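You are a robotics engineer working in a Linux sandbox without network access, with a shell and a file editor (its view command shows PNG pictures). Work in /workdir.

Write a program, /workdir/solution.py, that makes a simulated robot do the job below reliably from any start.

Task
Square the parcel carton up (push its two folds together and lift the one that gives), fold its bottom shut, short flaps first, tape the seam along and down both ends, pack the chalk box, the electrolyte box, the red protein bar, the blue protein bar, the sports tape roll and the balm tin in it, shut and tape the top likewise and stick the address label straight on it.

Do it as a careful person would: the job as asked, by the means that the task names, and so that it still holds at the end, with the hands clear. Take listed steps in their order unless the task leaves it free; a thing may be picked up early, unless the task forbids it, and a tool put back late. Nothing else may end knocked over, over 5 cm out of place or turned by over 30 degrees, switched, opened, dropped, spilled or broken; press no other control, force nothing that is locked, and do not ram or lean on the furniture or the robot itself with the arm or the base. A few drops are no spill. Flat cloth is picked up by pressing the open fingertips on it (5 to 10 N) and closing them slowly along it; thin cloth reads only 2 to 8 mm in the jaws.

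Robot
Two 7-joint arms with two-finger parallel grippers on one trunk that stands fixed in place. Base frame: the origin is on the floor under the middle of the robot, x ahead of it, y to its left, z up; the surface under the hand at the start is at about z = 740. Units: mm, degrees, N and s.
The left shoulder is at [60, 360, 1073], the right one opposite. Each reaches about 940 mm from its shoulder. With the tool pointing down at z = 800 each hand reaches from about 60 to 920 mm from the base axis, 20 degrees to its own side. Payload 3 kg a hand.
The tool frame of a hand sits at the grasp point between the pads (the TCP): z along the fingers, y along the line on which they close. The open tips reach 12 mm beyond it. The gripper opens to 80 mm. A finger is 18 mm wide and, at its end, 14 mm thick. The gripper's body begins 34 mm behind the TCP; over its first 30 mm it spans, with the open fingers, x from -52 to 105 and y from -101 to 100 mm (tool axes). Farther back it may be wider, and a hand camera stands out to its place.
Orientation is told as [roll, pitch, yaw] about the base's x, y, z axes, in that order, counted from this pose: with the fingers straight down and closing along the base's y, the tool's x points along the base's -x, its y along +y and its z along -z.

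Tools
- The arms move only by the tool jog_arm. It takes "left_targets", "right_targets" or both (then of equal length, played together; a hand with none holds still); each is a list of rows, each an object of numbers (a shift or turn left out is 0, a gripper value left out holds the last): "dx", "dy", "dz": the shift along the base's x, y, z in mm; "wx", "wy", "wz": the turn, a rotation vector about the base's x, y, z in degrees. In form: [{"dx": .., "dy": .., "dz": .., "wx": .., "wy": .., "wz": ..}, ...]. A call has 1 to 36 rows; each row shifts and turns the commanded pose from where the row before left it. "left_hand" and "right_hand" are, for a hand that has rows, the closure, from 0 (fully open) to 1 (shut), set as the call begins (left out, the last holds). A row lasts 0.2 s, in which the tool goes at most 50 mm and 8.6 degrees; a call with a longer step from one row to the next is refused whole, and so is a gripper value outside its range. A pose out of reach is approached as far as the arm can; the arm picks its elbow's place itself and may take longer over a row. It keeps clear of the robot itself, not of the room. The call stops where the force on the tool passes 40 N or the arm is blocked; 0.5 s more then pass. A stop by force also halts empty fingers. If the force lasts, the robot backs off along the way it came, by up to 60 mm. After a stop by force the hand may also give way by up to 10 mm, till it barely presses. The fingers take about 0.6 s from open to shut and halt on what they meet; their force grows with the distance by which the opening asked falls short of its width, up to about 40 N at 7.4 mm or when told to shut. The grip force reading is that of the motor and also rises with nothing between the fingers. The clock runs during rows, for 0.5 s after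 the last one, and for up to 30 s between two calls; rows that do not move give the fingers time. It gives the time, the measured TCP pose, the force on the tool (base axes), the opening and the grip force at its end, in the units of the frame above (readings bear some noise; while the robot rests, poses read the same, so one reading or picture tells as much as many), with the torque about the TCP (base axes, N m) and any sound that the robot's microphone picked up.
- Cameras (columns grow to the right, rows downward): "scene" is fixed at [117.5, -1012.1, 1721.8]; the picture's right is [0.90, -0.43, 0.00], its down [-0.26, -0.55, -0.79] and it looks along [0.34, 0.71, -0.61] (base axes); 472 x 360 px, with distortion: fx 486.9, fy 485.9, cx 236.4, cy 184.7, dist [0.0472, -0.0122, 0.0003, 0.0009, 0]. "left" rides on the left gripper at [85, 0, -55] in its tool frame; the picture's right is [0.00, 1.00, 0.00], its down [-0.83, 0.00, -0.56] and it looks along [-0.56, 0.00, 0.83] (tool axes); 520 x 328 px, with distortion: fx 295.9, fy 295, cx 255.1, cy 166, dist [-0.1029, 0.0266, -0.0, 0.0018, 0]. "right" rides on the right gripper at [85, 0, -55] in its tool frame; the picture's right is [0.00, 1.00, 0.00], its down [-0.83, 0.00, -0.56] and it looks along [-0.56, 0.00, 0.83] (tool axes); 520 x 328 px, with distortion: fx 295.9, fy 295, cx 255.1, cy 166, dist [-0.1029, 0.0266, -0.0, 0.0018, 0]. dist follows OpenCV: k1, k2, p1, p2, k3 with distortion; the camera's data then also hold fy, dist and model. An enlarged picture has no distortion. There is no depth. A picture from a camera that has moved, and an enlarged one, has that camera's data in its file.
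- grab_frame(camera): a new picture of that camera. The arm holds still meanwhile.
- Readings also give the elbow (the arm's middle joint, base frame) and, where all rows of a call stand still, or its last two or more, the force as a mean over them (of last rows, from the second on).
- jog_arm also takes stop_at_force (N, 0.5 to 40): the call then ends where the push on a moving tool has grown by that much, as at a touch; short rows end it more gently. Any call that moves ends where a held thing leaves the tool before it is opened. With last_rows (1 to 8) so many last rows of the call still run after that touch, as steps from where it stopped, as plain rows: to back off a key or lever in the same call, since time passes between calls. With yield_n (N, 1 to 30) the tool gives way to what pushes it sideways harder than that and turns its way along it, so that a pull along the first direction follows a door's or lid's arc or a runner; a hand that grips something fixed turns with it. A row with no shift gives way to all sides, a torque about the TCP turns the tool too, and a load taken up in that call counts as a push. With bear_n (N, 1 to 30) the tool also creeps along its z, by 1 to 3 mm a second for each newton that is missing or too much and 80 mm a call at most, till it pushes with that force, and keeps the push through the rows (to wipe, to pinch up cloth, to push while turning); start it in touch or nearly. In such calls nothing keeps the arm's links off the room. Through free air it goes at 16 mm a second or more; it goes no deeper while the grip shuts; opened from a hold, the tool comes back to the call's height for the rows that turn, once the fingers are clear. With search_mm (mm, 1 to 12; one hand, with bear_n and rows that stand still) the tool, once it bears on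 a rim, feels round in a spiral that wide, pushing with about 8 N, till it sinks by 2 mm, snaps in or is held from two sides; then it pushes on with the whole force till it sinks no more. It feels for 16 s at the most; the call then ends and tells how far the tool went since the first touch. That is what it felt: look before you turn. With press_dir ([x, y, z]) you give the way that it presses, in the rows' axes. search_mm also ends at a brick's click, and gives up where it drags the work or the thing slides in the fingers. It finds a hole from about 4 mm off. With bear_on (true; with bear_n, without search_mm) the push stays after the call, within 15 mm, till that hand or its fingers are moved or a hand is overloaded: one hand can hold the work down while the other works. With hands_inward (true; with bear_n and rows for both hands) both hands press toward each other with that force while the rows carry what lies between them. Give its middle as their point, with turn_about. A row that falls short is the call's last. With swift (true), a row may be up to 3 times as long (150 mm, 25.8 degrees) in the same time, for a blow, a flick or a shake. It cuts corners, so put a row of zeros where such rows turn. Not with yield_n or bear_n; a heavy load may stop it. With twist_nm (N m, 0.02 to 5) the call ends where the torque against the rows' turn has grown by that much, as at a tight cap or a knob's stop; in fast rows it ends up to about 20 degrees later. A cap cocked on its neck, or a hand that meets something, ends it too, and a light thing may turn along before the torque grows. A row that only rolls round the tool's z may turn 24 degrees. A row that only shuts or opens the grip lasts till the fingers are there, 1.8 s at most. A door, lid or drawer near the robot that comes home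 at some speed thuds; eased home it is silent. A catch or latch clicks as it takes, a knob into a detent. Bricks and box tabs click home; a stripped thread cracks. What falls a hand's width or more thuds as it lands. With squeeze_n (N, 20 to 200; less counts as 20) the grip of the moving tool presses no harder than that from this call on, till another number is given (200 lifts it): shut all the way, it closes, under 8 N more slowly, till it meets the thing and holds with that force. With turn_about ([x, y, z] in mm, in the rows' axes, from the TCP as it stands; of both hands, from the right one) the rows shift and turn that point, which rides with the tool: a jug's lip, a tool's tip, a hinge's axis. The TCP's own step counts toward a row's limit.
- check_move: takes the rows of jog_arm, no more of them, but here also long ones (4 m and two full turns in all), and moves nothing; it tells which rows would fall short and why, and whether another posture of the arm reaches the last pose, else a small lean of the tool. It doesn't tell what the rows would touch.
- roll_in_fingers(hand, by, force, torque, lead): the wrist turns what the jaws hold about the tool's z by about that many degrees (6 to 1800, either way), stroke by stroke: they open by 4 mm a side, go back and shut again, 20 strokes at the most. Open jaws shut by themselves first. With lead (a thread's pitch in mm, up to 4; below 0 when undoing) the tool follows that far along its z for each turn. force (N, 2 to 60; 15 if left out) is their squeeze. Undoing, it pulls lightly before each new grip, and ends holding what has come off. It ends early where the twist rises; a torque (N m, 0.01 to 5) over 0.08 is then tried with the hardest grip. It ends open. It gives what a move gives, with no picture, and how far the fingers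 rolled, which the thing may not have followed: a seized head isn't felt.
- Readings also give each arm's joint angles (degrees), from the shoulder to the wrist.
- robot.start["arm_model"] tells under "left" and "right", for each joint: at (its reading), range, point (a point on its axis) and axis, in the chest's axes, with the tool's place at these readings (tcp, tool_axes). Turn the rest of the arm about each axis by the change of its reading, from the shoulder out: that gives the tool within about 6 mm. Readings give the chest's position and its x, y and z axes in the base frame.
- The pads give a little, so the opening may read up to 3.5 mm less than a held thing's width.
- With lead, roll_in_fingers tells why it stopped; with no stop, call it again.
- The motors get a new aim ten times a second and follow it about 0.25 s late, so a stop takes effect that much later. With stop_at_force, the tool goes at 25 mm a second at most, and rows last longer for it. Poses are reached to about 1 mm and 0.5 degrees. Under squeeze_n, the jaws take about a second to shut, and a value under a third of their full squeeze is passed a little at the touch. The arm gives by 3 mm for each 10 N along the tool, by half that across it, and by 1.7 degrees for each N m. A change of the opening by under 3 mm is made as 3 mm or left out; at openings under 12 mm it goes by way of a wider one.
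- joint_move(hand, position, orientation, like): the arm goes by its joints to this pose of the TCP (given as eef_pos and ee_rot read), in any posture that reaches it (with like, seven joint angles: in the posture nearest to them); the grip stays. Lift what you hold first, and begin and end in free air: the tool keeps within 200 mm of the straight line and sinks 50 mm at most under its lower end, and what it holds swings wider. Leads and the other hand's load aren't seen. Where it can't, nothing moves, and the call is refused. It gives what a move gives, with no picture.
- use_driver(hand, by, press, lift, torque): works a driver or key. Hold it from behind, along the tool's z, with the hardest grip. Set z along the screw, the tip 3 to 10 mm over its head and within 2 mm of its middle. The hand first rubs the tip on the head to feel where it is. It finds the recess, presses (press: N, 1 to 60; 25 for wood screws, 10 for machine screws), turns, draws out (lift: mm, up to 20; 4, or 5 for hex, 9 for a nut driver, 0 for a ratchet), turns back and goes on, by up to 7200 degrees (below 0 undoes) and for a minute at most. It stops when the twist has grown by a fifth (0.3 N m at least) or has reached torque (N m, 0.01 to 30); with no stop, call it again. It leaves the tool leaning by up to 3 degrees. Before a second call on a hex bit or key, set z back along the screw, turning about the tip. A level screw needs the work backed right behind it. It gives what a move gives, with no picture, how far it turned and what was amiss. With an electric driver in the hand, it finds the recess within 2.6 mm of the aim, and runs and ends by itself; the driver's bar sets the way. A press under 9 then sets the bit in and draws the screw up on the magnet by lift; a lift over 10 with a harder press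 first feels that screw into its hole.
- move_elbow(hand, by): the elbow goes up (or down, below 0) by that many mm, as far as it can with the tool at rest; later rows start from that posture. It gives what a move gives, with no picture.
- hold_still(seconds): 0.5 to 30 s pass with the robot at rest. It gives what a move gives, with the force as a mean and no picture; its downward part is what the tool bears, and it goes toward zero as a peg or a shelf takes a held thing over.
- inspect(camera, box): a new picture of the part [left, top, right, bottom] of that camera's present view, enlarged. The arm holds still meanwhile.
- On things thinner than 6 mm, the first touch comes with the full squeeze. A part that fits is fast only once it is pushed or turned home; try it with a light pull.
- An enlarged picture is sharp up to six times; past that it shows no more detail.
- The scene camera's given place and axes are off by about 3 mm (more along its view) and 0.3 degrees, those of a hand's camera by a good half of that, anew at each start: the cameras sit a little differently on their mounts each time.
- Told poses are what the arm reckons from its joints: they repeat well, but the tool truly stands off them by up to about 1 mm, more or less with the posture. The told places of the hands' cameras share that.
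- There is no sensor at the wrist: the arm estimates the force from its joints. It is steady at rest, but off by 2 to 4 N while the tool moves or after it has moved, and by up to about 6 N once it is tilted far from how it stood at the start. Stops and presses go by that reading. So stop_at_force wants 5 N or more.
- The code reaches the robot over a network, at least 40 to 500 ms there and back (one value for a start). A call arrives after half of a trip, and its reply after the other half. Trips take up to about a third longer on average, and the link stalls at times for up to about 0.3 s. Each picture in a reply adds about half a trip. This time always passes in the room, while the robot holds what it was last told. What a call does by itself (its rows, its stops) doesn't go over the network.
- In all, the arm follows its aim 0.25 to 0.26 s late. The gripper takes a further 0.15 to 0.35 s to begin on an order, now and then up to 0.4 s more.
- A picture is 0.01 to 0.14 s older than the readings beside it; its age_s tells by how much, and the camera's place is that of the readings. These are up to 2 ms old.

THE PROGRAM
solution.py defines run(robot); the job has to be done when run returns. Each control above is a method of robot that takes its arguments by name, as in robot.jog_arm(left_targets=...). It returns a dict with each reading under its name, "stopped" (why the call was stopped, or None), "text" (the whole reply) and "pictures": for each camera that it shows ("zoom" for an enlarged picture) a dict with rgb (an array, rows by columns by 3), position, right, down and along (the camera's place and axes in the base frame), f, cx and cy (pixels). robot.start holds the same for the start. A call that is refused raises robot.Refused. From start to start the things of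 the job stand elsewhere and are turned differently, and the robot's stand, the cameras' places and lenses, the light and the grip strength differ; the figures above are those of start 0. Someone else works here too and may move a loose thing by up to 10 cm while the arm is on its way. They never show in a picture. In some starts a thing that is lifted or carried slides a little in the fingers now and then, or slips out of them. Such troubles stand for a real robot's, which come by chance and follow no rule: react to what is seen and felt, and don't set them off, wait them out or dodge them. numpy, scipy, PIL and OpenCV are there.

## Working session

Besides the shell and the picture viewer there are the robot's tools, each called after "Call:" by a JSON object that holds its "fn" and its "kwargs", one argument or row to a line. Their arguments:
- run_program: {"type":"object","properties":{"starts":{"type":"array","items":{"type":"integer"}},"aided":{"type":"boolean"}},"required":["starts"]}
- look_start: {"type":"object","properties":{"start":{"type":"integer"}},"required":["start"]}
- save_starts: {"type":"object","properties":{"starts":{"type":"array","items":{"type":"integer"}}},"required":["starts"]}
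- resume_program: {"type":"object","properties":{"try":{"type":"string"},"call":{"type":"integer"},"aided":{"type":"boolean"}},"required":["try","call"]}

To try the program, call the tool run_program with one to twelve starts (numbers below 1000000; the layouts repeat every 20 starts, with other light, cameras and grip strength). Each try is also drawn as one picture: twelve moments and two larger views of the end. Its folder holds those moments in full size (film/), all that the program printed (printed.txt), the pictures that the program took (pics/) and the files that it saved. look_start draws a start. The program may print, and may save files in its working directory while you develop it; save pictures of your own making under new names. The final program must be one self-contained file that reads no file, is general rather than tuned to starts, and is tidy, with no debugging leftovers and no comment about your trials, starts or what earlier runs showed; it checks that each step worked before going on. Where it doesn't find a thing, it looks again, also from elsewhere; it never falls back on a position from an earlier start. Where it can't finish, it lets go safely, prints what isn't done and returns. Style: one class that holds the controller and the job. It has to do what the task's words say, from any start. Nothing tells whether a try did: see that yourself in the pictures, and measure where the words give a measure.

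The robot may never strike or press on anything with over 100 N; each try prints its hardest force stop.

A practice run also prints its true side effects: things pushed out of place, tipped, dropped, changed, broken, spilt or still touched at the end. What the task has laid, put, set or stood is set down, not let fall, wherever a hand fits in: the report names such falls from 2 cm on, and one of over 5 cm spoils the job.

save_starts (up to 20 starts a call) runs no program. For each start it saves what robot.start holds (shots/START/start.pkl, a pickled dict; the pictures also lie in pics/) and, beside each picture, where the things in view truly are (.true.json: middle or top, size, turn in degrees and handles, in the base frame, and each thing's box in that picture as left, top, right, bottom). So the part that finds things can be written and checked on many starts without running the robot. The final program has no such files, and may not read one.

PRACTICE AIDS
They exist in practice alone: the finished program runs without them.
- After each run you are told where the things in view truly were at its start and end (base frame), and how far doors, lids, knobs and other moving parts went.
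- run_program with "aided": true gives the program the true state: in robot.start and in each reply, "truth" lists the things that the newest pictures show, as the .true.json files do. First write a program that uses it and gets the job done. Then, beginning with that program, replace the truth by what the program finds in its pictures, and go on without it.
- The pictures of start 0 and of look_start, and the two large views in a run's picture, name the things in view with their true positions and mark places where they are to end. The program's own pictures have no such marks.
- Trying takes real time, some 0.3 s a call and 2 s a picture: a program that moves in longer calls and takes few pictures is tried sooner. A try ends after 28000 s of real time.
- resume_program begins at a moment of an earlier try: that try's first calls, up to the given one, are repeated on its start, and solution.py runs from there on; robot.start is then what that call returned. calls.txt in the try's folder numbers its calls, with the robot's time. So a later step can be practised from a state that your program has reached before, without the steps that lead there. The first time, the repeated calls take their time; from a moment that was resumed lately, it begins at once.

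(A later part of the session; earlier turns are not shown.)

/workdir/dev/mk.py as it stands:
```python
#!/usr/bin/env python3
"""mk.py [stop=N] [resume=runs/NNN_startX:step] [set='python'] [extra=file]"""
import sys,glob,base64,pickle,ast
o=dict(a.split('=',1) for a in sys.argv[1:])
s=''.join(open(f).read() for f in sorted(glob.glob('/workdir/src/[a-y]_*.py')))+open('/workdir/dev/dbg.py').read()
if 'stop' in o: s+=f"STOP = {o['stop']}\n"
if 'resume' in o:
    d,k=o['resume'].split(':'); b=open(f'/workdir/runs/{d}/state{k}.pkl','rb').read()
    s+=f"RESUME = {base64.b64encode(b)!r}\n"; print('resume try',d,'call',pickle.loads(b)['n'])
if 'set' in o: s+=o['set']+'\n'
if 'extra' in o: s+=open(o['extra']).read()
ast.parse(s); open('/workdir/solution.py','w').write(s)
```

```bash
cd /workdir && sed -n 801,1160p src/d_job.py
```

```text
    def hold_shut(self, top):
        """Sees that the left hand holds the long flaps down, and where the carton stands under it."""
        if self.pose("left")[0][2] > TABLE + top + 30:
            self.expect(HALF_OPEN[top], 60, 60)
            self.watch()
            self.set_jaws("left", 80)
            self.swing("left", [self.astride(top, 130), self.astride(top, 0)])
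            self.move(left=self.astride(top, 60), step=15)
            self.press_shut(top)
        centre, s, far = self.place("carton")
        self.swing("right", [viewpoint(centre + Z * top * 0.7, unit(s + far * 0.6), 35, 380)])
        self.find("carton", "left", "right")

    def put_gun_away(self, top):
        """Lays the gun down: where it belongs, if it is not in the way there or if the top is taped."""
        load, centre = self.loads["right"], self.place("carton")[0]
        aside = top == ON_LEGS and leeway("tape gun", self.gun_home, self.site[None])[0] < 0
        seat = self.free_spot("right") if aside else self.gun_home
        self.swing("right", [self.raised("right", moved(load.grip, load.seat, seat), h) for h in (200, 45, 0)])
        shifts = np.outer(range(0, 130, 10), Y)
        room = leeway("tape gun", seat, centre + shifts, OUTLINE, SHUT[top])
        if top == UPRIGHT and room[0] < 5:
            self.drag_carton(85, top, shifts[np.argmax(room.clip(None, 15))])
        self.park("left")
        self.put_back("right", seat)
        if not aside:
            self.gun_home = None

    def return_gun(self):
        if self.gun_home is not None:
            self.take_gun()
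            self.put_gun_away(UPRIGHT)

    def check_tape(self, top):
        """Sees that the carton stays shut, with tape all along its seam and down both ends."""
        centre, s, _ = self.place("carton")
        for hand, inward in zip(HANDS, (-s, s)):
            self.swing(hand, [viewpoint(centre + Z * top, inward, 50, 480)], PARK_POSTURE)
        views = [self.look(h) for h in HANDS]
        if not self.sight("carton", views):
            raise Trouble("the flaps do not stay shut")
        stations = np.array([(123, top - down) for down in (40, 30, 20, 10)] + [(a, top) for a in range(112, -1, -8)])
        contrast = [taped(view, stations * (side, 1), self.poses["carton"]) for view, side in zip(views, (1, -1))]
        self.trace("tape " + " | ".join(" ".join("%.0f" % (100 * x) for x in c) for c in contrast))
        if np.min(contrast) < 0.15:
            raise Trouble("the strip is not whole")

    def gun_grip(self, pose):
        """The room that the hand has at the gun in a pose, and its grip, which may be off the handle's middle."""
        grips = [(placed(GUN_GRIP + Y * off, pose), rot(Z, pose[2]) @ GUN_TOOL) for off in (0, 8, -8, 16, -16, 23, -23)]
        rooms = [min(6, self.hand_room("right", grip, 80, "tape gun")) for grip in grips]
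        return max(rooms), grips[np.argmax(rooms)]

    def take_gun(self):
        """Lifts the tape gun by its handle, which comes to rest against the hand."""
        def off_middle(grip):
            return (grip[0] - placed(GUN_GRIP, self.poses["tape gun"])) * (1, 1, 0)

        def grasp():
            grip = self.gun_grip(self.poses["tape gun"])[1]
            self.set_jaws("right", min(80, 50 + 2 * np.linalg.norm(off_middle(grip))), 2)
            return [grip]

        self.recover("right", "tape gun")
        grip = self.approach("right", "tape gun", grasp)
        self.move(right=grip, step=10, stop_at_force=14)
        self.set_jaws("right", 0, 6, squeeze_n=200)
        self.gun_seat = self.poses["tape gun"] = self.poses["tape gun"] + off_middle(grip)
        if self.gun_home is None:
            self.gun_home = self.gun_seat
        self.lift("right", "tape gun", grip, GUN_HULL, 22)
        self.trace("lifted", None)

    def roller_in_hand(self):
        """Where the gun's roller is, in the tool's axes; a look at the gun tells if it has slid in the fingers."""
        if not self.holds("right"):
            raise Trouble("the tape gun is not in the fingers")
        load = self.loads["right"]
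        quality, seat = fit([carried(self.look("right"), self.pose("right"), load.grip)], THINGS[load.name], load.seat)
        self.trace("inhand %.2f %s" % (quality, (seat - load.seat).round(1)), "right")
        slid = (seat - load.seat) @ level(load.seat[2])
        return (GUN_ROLLER - GUN_GRIP + X * slid * (quality > 0.85)) @ GUN_TOOL

    def tape(self, top):
        """Rolls the gun up the right end, along the seam and down the left end, and cuts the tape there.

        On the ends, the wrist twists on to press the roller; more and more, since the handle prises the jaws open.
        """
        centre, s, far = self.place("carton")

        def gun(along, height, slant, twist=0):
            u, v = s * sin(slant) - Z * cos(slant), -s * cos(slant) - Z * sin(slant)
            tool = np.column_stack([u, v, np.cross(u, v)]) @ GUN_TOOL
            return centre + s * along + Z * (top + height) - tool @ roller, rot(far, twist) @ tool

        def brace(height):
            return centre + far * 76 + s * 60 + Z * (top + 15 + height), lean(-far, 36)

        def roll(step, *stations):
            """Moves the roller on straight lines through (along, height, slant, twist) stations."""
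            poses = []
            for station in stations:
                n = int(np.ceil(max(abs(vec(*station) - at) / (step, step, 3, 1.5)))) or 1
                poses += [gun(*p) for p in np.linspace(at, station, n + 1)[1:]]
                at[:] = station
            self.move(right=poses)
            return self.last["right_wrist_force"][2]

        wall = 123.3 + 12
        at = vec(-wall - 40, 60, 12, 0)
        roller = (GUN_ROLLER - GUN_GRIP) @ GUN_TOOL
        self.swing("right", [gun(*at), gun(-wall, -50, 12, 8), gun(-wall, 12, 12), gun(0, 12, 0), gun(wall, 12, -48),
                             gun(wall, -50, -52, -12), gun(wall + 10, -50, -26)], TAPE_POSTURE)
        roller = self.roller_in_hand()
        roll(30, (-wall - 40, -50, 12, 0), (-wall - 8, -50, 12, 0))
        roll(3, (-wall, -50, 12, 0), (-wall, -50, 12, 6))
        self.trace("wall", None)
        roll(4, (-wall, -2, 12, 10.5))
        self.trace("up", None)
        free = roll(4, (-wall + 1, 5, 12, 7), (-wall + 2, 13, 12, 1), (-wall + 8, 16, 12, 0), (-wall + 20, 16, 12, 0))
        self.trace("over", None)
        height = next((h for h in np.arange(12, -6, -1.5) if roll(3, (-wall + 20, h, 12, 0)) > free + 6), None)
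        if height is None:
            raise Trouble("the roller does not meet the top")
        roller, at[1] = roller + GUN_TOOL[0] * (height - 9), 9
        self.trace("felt %.1f" % height, None)
        roll(10, (-20, 8.5, 5, 0))
        self.trace("top", None)
        self.move(left=shifted(self.astride(top, 70), s * 40))
        self.swing("left", [shifted(brace(70), s * 30), brace(0)], BRACE_POSTURE)
        self.move(left=brace(15))
        self.move(left=brace(-8), step=4)
        self.trace("brace", None)
        roll(10, (30, 8.5, -13, 0), (wall - 18, 6, -46, 0))
        self.trace("end", None)
        roll(4, (wall - 7, 8, -48, 0), (wall - 2, 3, -48, 0), (wall, -8, -47.5, -3), (wall, -15, -47.5, -6))
        self.trace("corner", None)
        roll(4, (wall, -50, -47.5, -18))
        self.trace("down", None)
        roll(4, (wall + 1, -50, -40, -13), (wall + 7, -50, -26, -9))
        self.trace("cut", None)
        roll(6, (wall + 22, -50, -30, -4))
        roll(30, (wall + 14, -5, -44, 0), (wall + 8, 26, -44, 0), (wall - 20, 32, -44, 0), (30, 50, -15, 0))
        self.trace("away", None)
        self.nudge("left", Z * 80 + far * 20)

    # ---- turning over ----

    def turn_over(self):
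        if self.things["carton"] is SHUT[ON_LEGS]:
            self.tip_over()
        if self.things["carton"] is ON_ITS_SIDE:
            self.watch()
            self.stand_up(42, 88.5, 53, OPEN[UPRIGHT], 0, 0, 0, 0)
        self.watch()

    def tip_over(self):
        """Clamps the carton by its end walls and lays it on its side, with the open end toward the robot."""
        def clamp(hand, share, gap, lift=0):
            """The right hand's open fingers turn the carton; a corner of the left hand's shut ones is the pivot."""
            swivel = rot(Z, wrap(SEAM - 5 - heading(s)) * share)
            along, turn = swivel @ s, swivel @ rot(s, 90 * share)
            middle = centre + (goal - centre) * share + Z * (136.5 * cos(90 * share) + 88.5 * sin(90 * share) + lift)
            axle = middle + turn @ (Z * 5 - far * 42)
            if hand == "left":
                return touching(axle + along * (123.3 + gap), along, rot(s, 42) @ lean(rot(Z, -7) @ -s, 48, False))
            return axle - along * (123.3 + 13.3 + gap), turn @ rot(s, -42) @ lean(s, 81, False)

        goal = self.site + level(SEAM - 95) * 42
        self.move(**{h: [self.aim[h]] * 3 for h in HANDS}, jaws=dict(left=0, right=50))
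        for centre, s, far in self.sightings("carton", *HANDS):
            ways = {h: [clamp(h, k, -6, 12) for k in np.linspace(0, 1, 16)] for h in HANDS}
            for h in HANDS:
                self.swing(h, [clamp(h, 0, 40, 90)] + ways[h][::5])
        self.move(**{h: [clamp(h, 0, 25, 20), clamp(h, 0, 15)] for h in HANDS}, step=20)
        self.move(**{h: clamp(h, 0, -6) for h in HANDS}, step=3)
        self.trace("clamped")
        self.move(**{h: ways[h][:8] for h in HANDS}, step=15, turn=5)
        self.expect(ON_ITS_SIDE, at=(self.site, SEAM - 185))
        self.move(**{h: ways[h][8:] for h in HANDS}, step=15, turn=5)
        self.trace("tipped")
        self.move(**{h: clamp(h, 1, -6) for h in HANDS}, step=3)
        self.move(**{h: clamp(h, 1, 15) for h in HANDS}, step=4)
        self.move(**{h: clamp(h, 1, 60, 120) for h in HANDS}, step=25)
        self.trace("lies")

    # ---- packing ----

    def pack(self, name):
        if name in self.dropped and self.lies_inside(name):
            return self.poses.pop(name, None)
        if "left" not in self.loads:
            self.pick(name)
        self.dropped.add(name)
        self.put_in(name)
        if not self.lies_inside(name):
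            raise Trouble("it is not to be seen in the carton")

    def lies_inside(self, name):
        """Looks into the carton from above and tells if an item's colour shows there."""
        centre, _, far = self.place("carton")
        self.swing("left", [viewpoint(centre + Z * 50, far, 3, 400)])
        view = self.look("left")
        part = share(view, [block(200, 140, 20, 60)], self.poses["carton"], ITEMS[name].colour)
        self.inside(name, view, part)
        return part > 0.004

    def access(self, name, pose):
        """The room that the left hand has at an item, among the other things and beside the arm's own base."""
        return min(max(self.hand_room("left", grip, ITEMS[name].width + 26, name) for grip in grips(name, pose)),
                   np.linalg.norm((pose - self.arms["left"].points[0])[:2]) - 330)

    def pick(self, name):
        """Lifts an item by its narrow sides."""
        def merit(grip):
            return (3 * min(10, self.hand_room("left", grip, width + 26, name))
                    + min(20, self.plan("left", [shifted(grip, Z * 45), grip])[0])
                    + 2 * grip[1][:, 0] @ self.aim["left"][1][:, 0])

        width = ITEMS[name].width
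        if name not in self.poses:
            self.fallen.add(name)
        self.recover("left", name)
        for _ in range(2):
            if self.access(name, self.poses[name]) < 0:
                self.rake(name)
        self.set_jaws("left", width + 26)
        grip = self.approach("left", name, lambda: [max(grips(name, self.poses[name]), key=merit)])
        self.trace("room %d" % self.hand_room("left", grip, width + 26, name), None)
        self.move(left=grip, step=10, stop_at_force=14)
        self.set_jaws("left", 0, 7, squeeze_n=20)
        self.lift("left", name, grip, THINGS[name].shape()[0], width - 1)

    def rake(self, name):
        """Draws an item over the table with the fingertips, if the hand then has more room to take it."""
        def stroke(shift):
            behind = ((outline - centre) @ unit(shift)).min() - 14
            start = centre + unit(shift) * behind + Z * 26, lean(-unit(shift), 30, False)
            return [self.raised("left", start, 130), shifted(start, Z * 45), start, shifted(start, shift)]

        def merit(shift):
            goal = (centre + shift)[:2]
            access = min(self.access(name, vec(*goal, yaw)) for yaw in (self.poses[name][2], heading(shift) + 90))
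            room = min(self.room(outline + np.linspace(0.3, 1, 5)[:, None, None] * shift, name).min(),
                       *[self.hand_room("left", pose, 14, name) for pose in stroke(shift)[2:]],
                       (goal - self.corners[0]).min() - 45, (self.corners[1] - goal).min() - 45)
            return min(access, 20) + 2 * min(room, 8) - 0.03 * np.linalg.norm(shift)

        self.set_jaws("left", 14)
        for centre, _, _ in self.sightings(name, "left"):
            outline = placed(THINGS[name].shape()[0], self.poses[name])
            shifts = sorted((level(a) * d for a in range(0, 360, 15) for d in range(40, 181, 20)), key=merit)
            shift = max(shifts[-8:], key=lambda by: merit(by) + 2 * min(10, self.plan("left", stroke(by))[0]))
            if merit(shift) < self.access(name, self.poses[name]) + 20:
                return
            self.swing("left", stroke(shift))
        self.trace("rake %s merit %d" % (shift.round(), merit(shift)), None)
        self.move(left=stroke(shift)[1])
        self.move(left=stroke(shift)[2], step=8, stop_at_force=12)
        self.move(left=stroke(shift)[3], step=8, stop_at_force=12, may_stop=True)
        self.nudge("left", Z * 60 - unit(shift) * 8, step=20)
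        self.move(left=self.raised("left", self.aim["left"], 130))
        self.poses[name] = self.poses[name] + shift
        self.find(name, "left")

    def put_in(self, name):
        """Sets the item in the left hand down on its pile."""
        it = ITEMS[name]

        def at(height, inward=0):
            return centre + far * it.side * (it.reach - inward) + Z * height, lean(far * it.side, it.tilt)

        low = it.floor + max(it.height - 4, 17) + 1.5
        for centre, _, far in self.sightings("carton", "right"):
            self.swing("left", [at(330), at(low)])
        if not self.holds("left"):
            raise Trouble("it is not in the fingers")
        self.move(left=at(225, 14))
        why = self.move(left=[at(168, 14), at(166), at(low)], step=8, stop_at_force=10, may_stop=True)
        self.trace("in %s %.1f" % (bool(why), self.pose("left")[0][2] - TABLE - low), "left")
        if self.pose("left")[0][2] > TABLE + low + 15:
            raise Trouble("it does not go down")
        self.release("left", it.width + 16)
        self.move(left=[at(168), at(230)], step=15)
        self.move(left=at(330))

    # ---- the label ----

    def take_label(self):
        """Scoops the label's free end up with the lower finger, pinches it and lifts it off the feeder."""
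        def grasp(side, skew):
            tool = frame(d * cos(54) - Z * sin(54), Z * side) @ rot(Y, skew)
            return centre - d * 35 + Z * 76.5 - tool[:, 2] * 12, tool

        def way(how):
            return [shifted(grasp(*how), by) for by in (Z * 65 - d * 24, -d * 24, 0, Z * 12 + d * 2, Z * 110)]

        def merit(how):
            return (min(15, self.plan("right", way(how))[0]) - abs(how[1]) / 5
                    + min(10, self.hand_room("right", way(how)[1], 36, "label")))

        self.set_jaws("right", 36)
        centre, d, _ = self.place("label")
        how = max([(side, skew) for side in (1, -1) for skew in (0, 20, -20)], key=merit)
        for centre, d, _ in self.sightings("label", "right"):
            self.swing("right", way(how))
        self.move(right=way(how)[1], step=20)
        self.move(right=way(how)[2:4], step=4)
        self.trace("scooped", "right")
        self.set_jaws("right", 0)
        self.trace("label %d %d" % how, "right")
        self.move(right=way(how)[4], step=5)
        left_over = share(self.look("right"), THINGS["label"].shape(), self.poses["label"], "white")
        self.trace("peeled %.2f" % left_over, "right")
        if left_over > 0.5:
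            raise Trouble("it stays on the feeder")
        self.loads["right"] = Load("label", self.poses["label"], grasp(*how), block(50, 50, 20, 110), 0)

    def stick_label(self):
        """Lays the label on the near flap, along the seam, presses it down all over and sees that it lies straight."""
        def hold(height):
            back = np.interp(height, [34, 50, 70, 85], [103, 98, 86, 73.5])
            load = self.loads["right"]
            tool = rot(far, 54 - 40) @ rot(Z, heading(s) - load.seat[2]) @ load.grip[1]
            return middle + s * (62 - back) + Z * height + 12 * (s * cos(40) - Z * sin(40) - tool[:, 2]), tool

        def dab(along, height):
            return middle + s * along + Z * (14.9 + height), lean(-s, 30)

        self.set_jaws("left", 30)
        for centre, s, far in self.sightings("carton", "left"):
            middle = centre - far * 43.5 + Z * UPRIGHT
            if "right" in self.loads:
                self.swing("right", [hold(130), hold(34)])
            self.swing("left", [dab(130, 90), dab(45, 0), dab(-50, 0)])
        self.trace("over", "left")
        if "right" in self.loads:
            self.move(right=[hold(h) for h in (85, 70, 50, 34)], step=6)
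            self.move(left=dab(42, 15))
            self.move(left=dab(42, -3), step=3)
            self.trace("press", "left")
            self.release("right", 16)
            self.nudge("right", -s * 32 + Z * 8, step=3)
            self.nudge("right", -s * 60 + Z * 80)
        for opening in (4, 30, 50):
            self.move(left=[dab(45, 8)] * 3, jaws=dict(left=opening), step=20)
            self.move(left=[dab(along, h) for along in np.linspace(45, -50, 7) for h in (5, 1, -3, -3, 5)], step=20)
        self.nudge("left", Z * 100 + s * 40)
        self.watch()
        quality, pose = fit([self.look(h) for h in HANDS], STUCK_LABEL, vec(*middle[:2], heading(s)))
        self.trace("end q%.2f s %.1f far %.1f turn %.1f" % (quality, (pose - self.place("carton")[0]) @ s,
                   (pose - self.place("carton")[0]) @ far, pose[2] - self.poses["carton"][2]), "left")
        if quality < 0.8 or abs(wrap(pose[2] - self.poses["carton"][2], 180)) > 6:
            raise Trouble("it does not lie flat and straight")


def run(robot):
    Packer(robot).run()
```

```bash
cd /workdir && python3 dev/mk.py set='MAXT=5' && mkdir -p old/src15a && cp src/*.py old/src15a/ && cat dev/sum.sh && df -h /workdir | tail -1
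```

```text
#!/bin/bash
# sum.sh RUN : the gist of each start's log
cd /workdir/runs
for d in $1_start*; do echo "== $d $(tail -1 $d/log.txt) $(grep '^==' $d/log.txt | tail -1 | cut -c1-40)"
grep -E "FAIL|TROUBLE|STOPPED|refused|swing-?[0-9]| plan |Traceback|Error|^[0-9]+ end q|aside [a-z]" $d/log.txt | sed -E "s/ #[0-9]+ t[0-9]+ .* L \[.*//; s/; the commanded.*//; s/_(move|tj)2:[0-9]+ //" | cut -c1-${2:-170} | head -${3:-12}
grep -E "inside" $d/log.txt | sed -E "s/ +inside ([a-z]+)[a-z ]* / \1 /; s/'true', //" | tr -d ',' | tr '\n' ';' | cut -c1-400; echo
done
/dev/vda        252G  5.4G   76G   7% /
```

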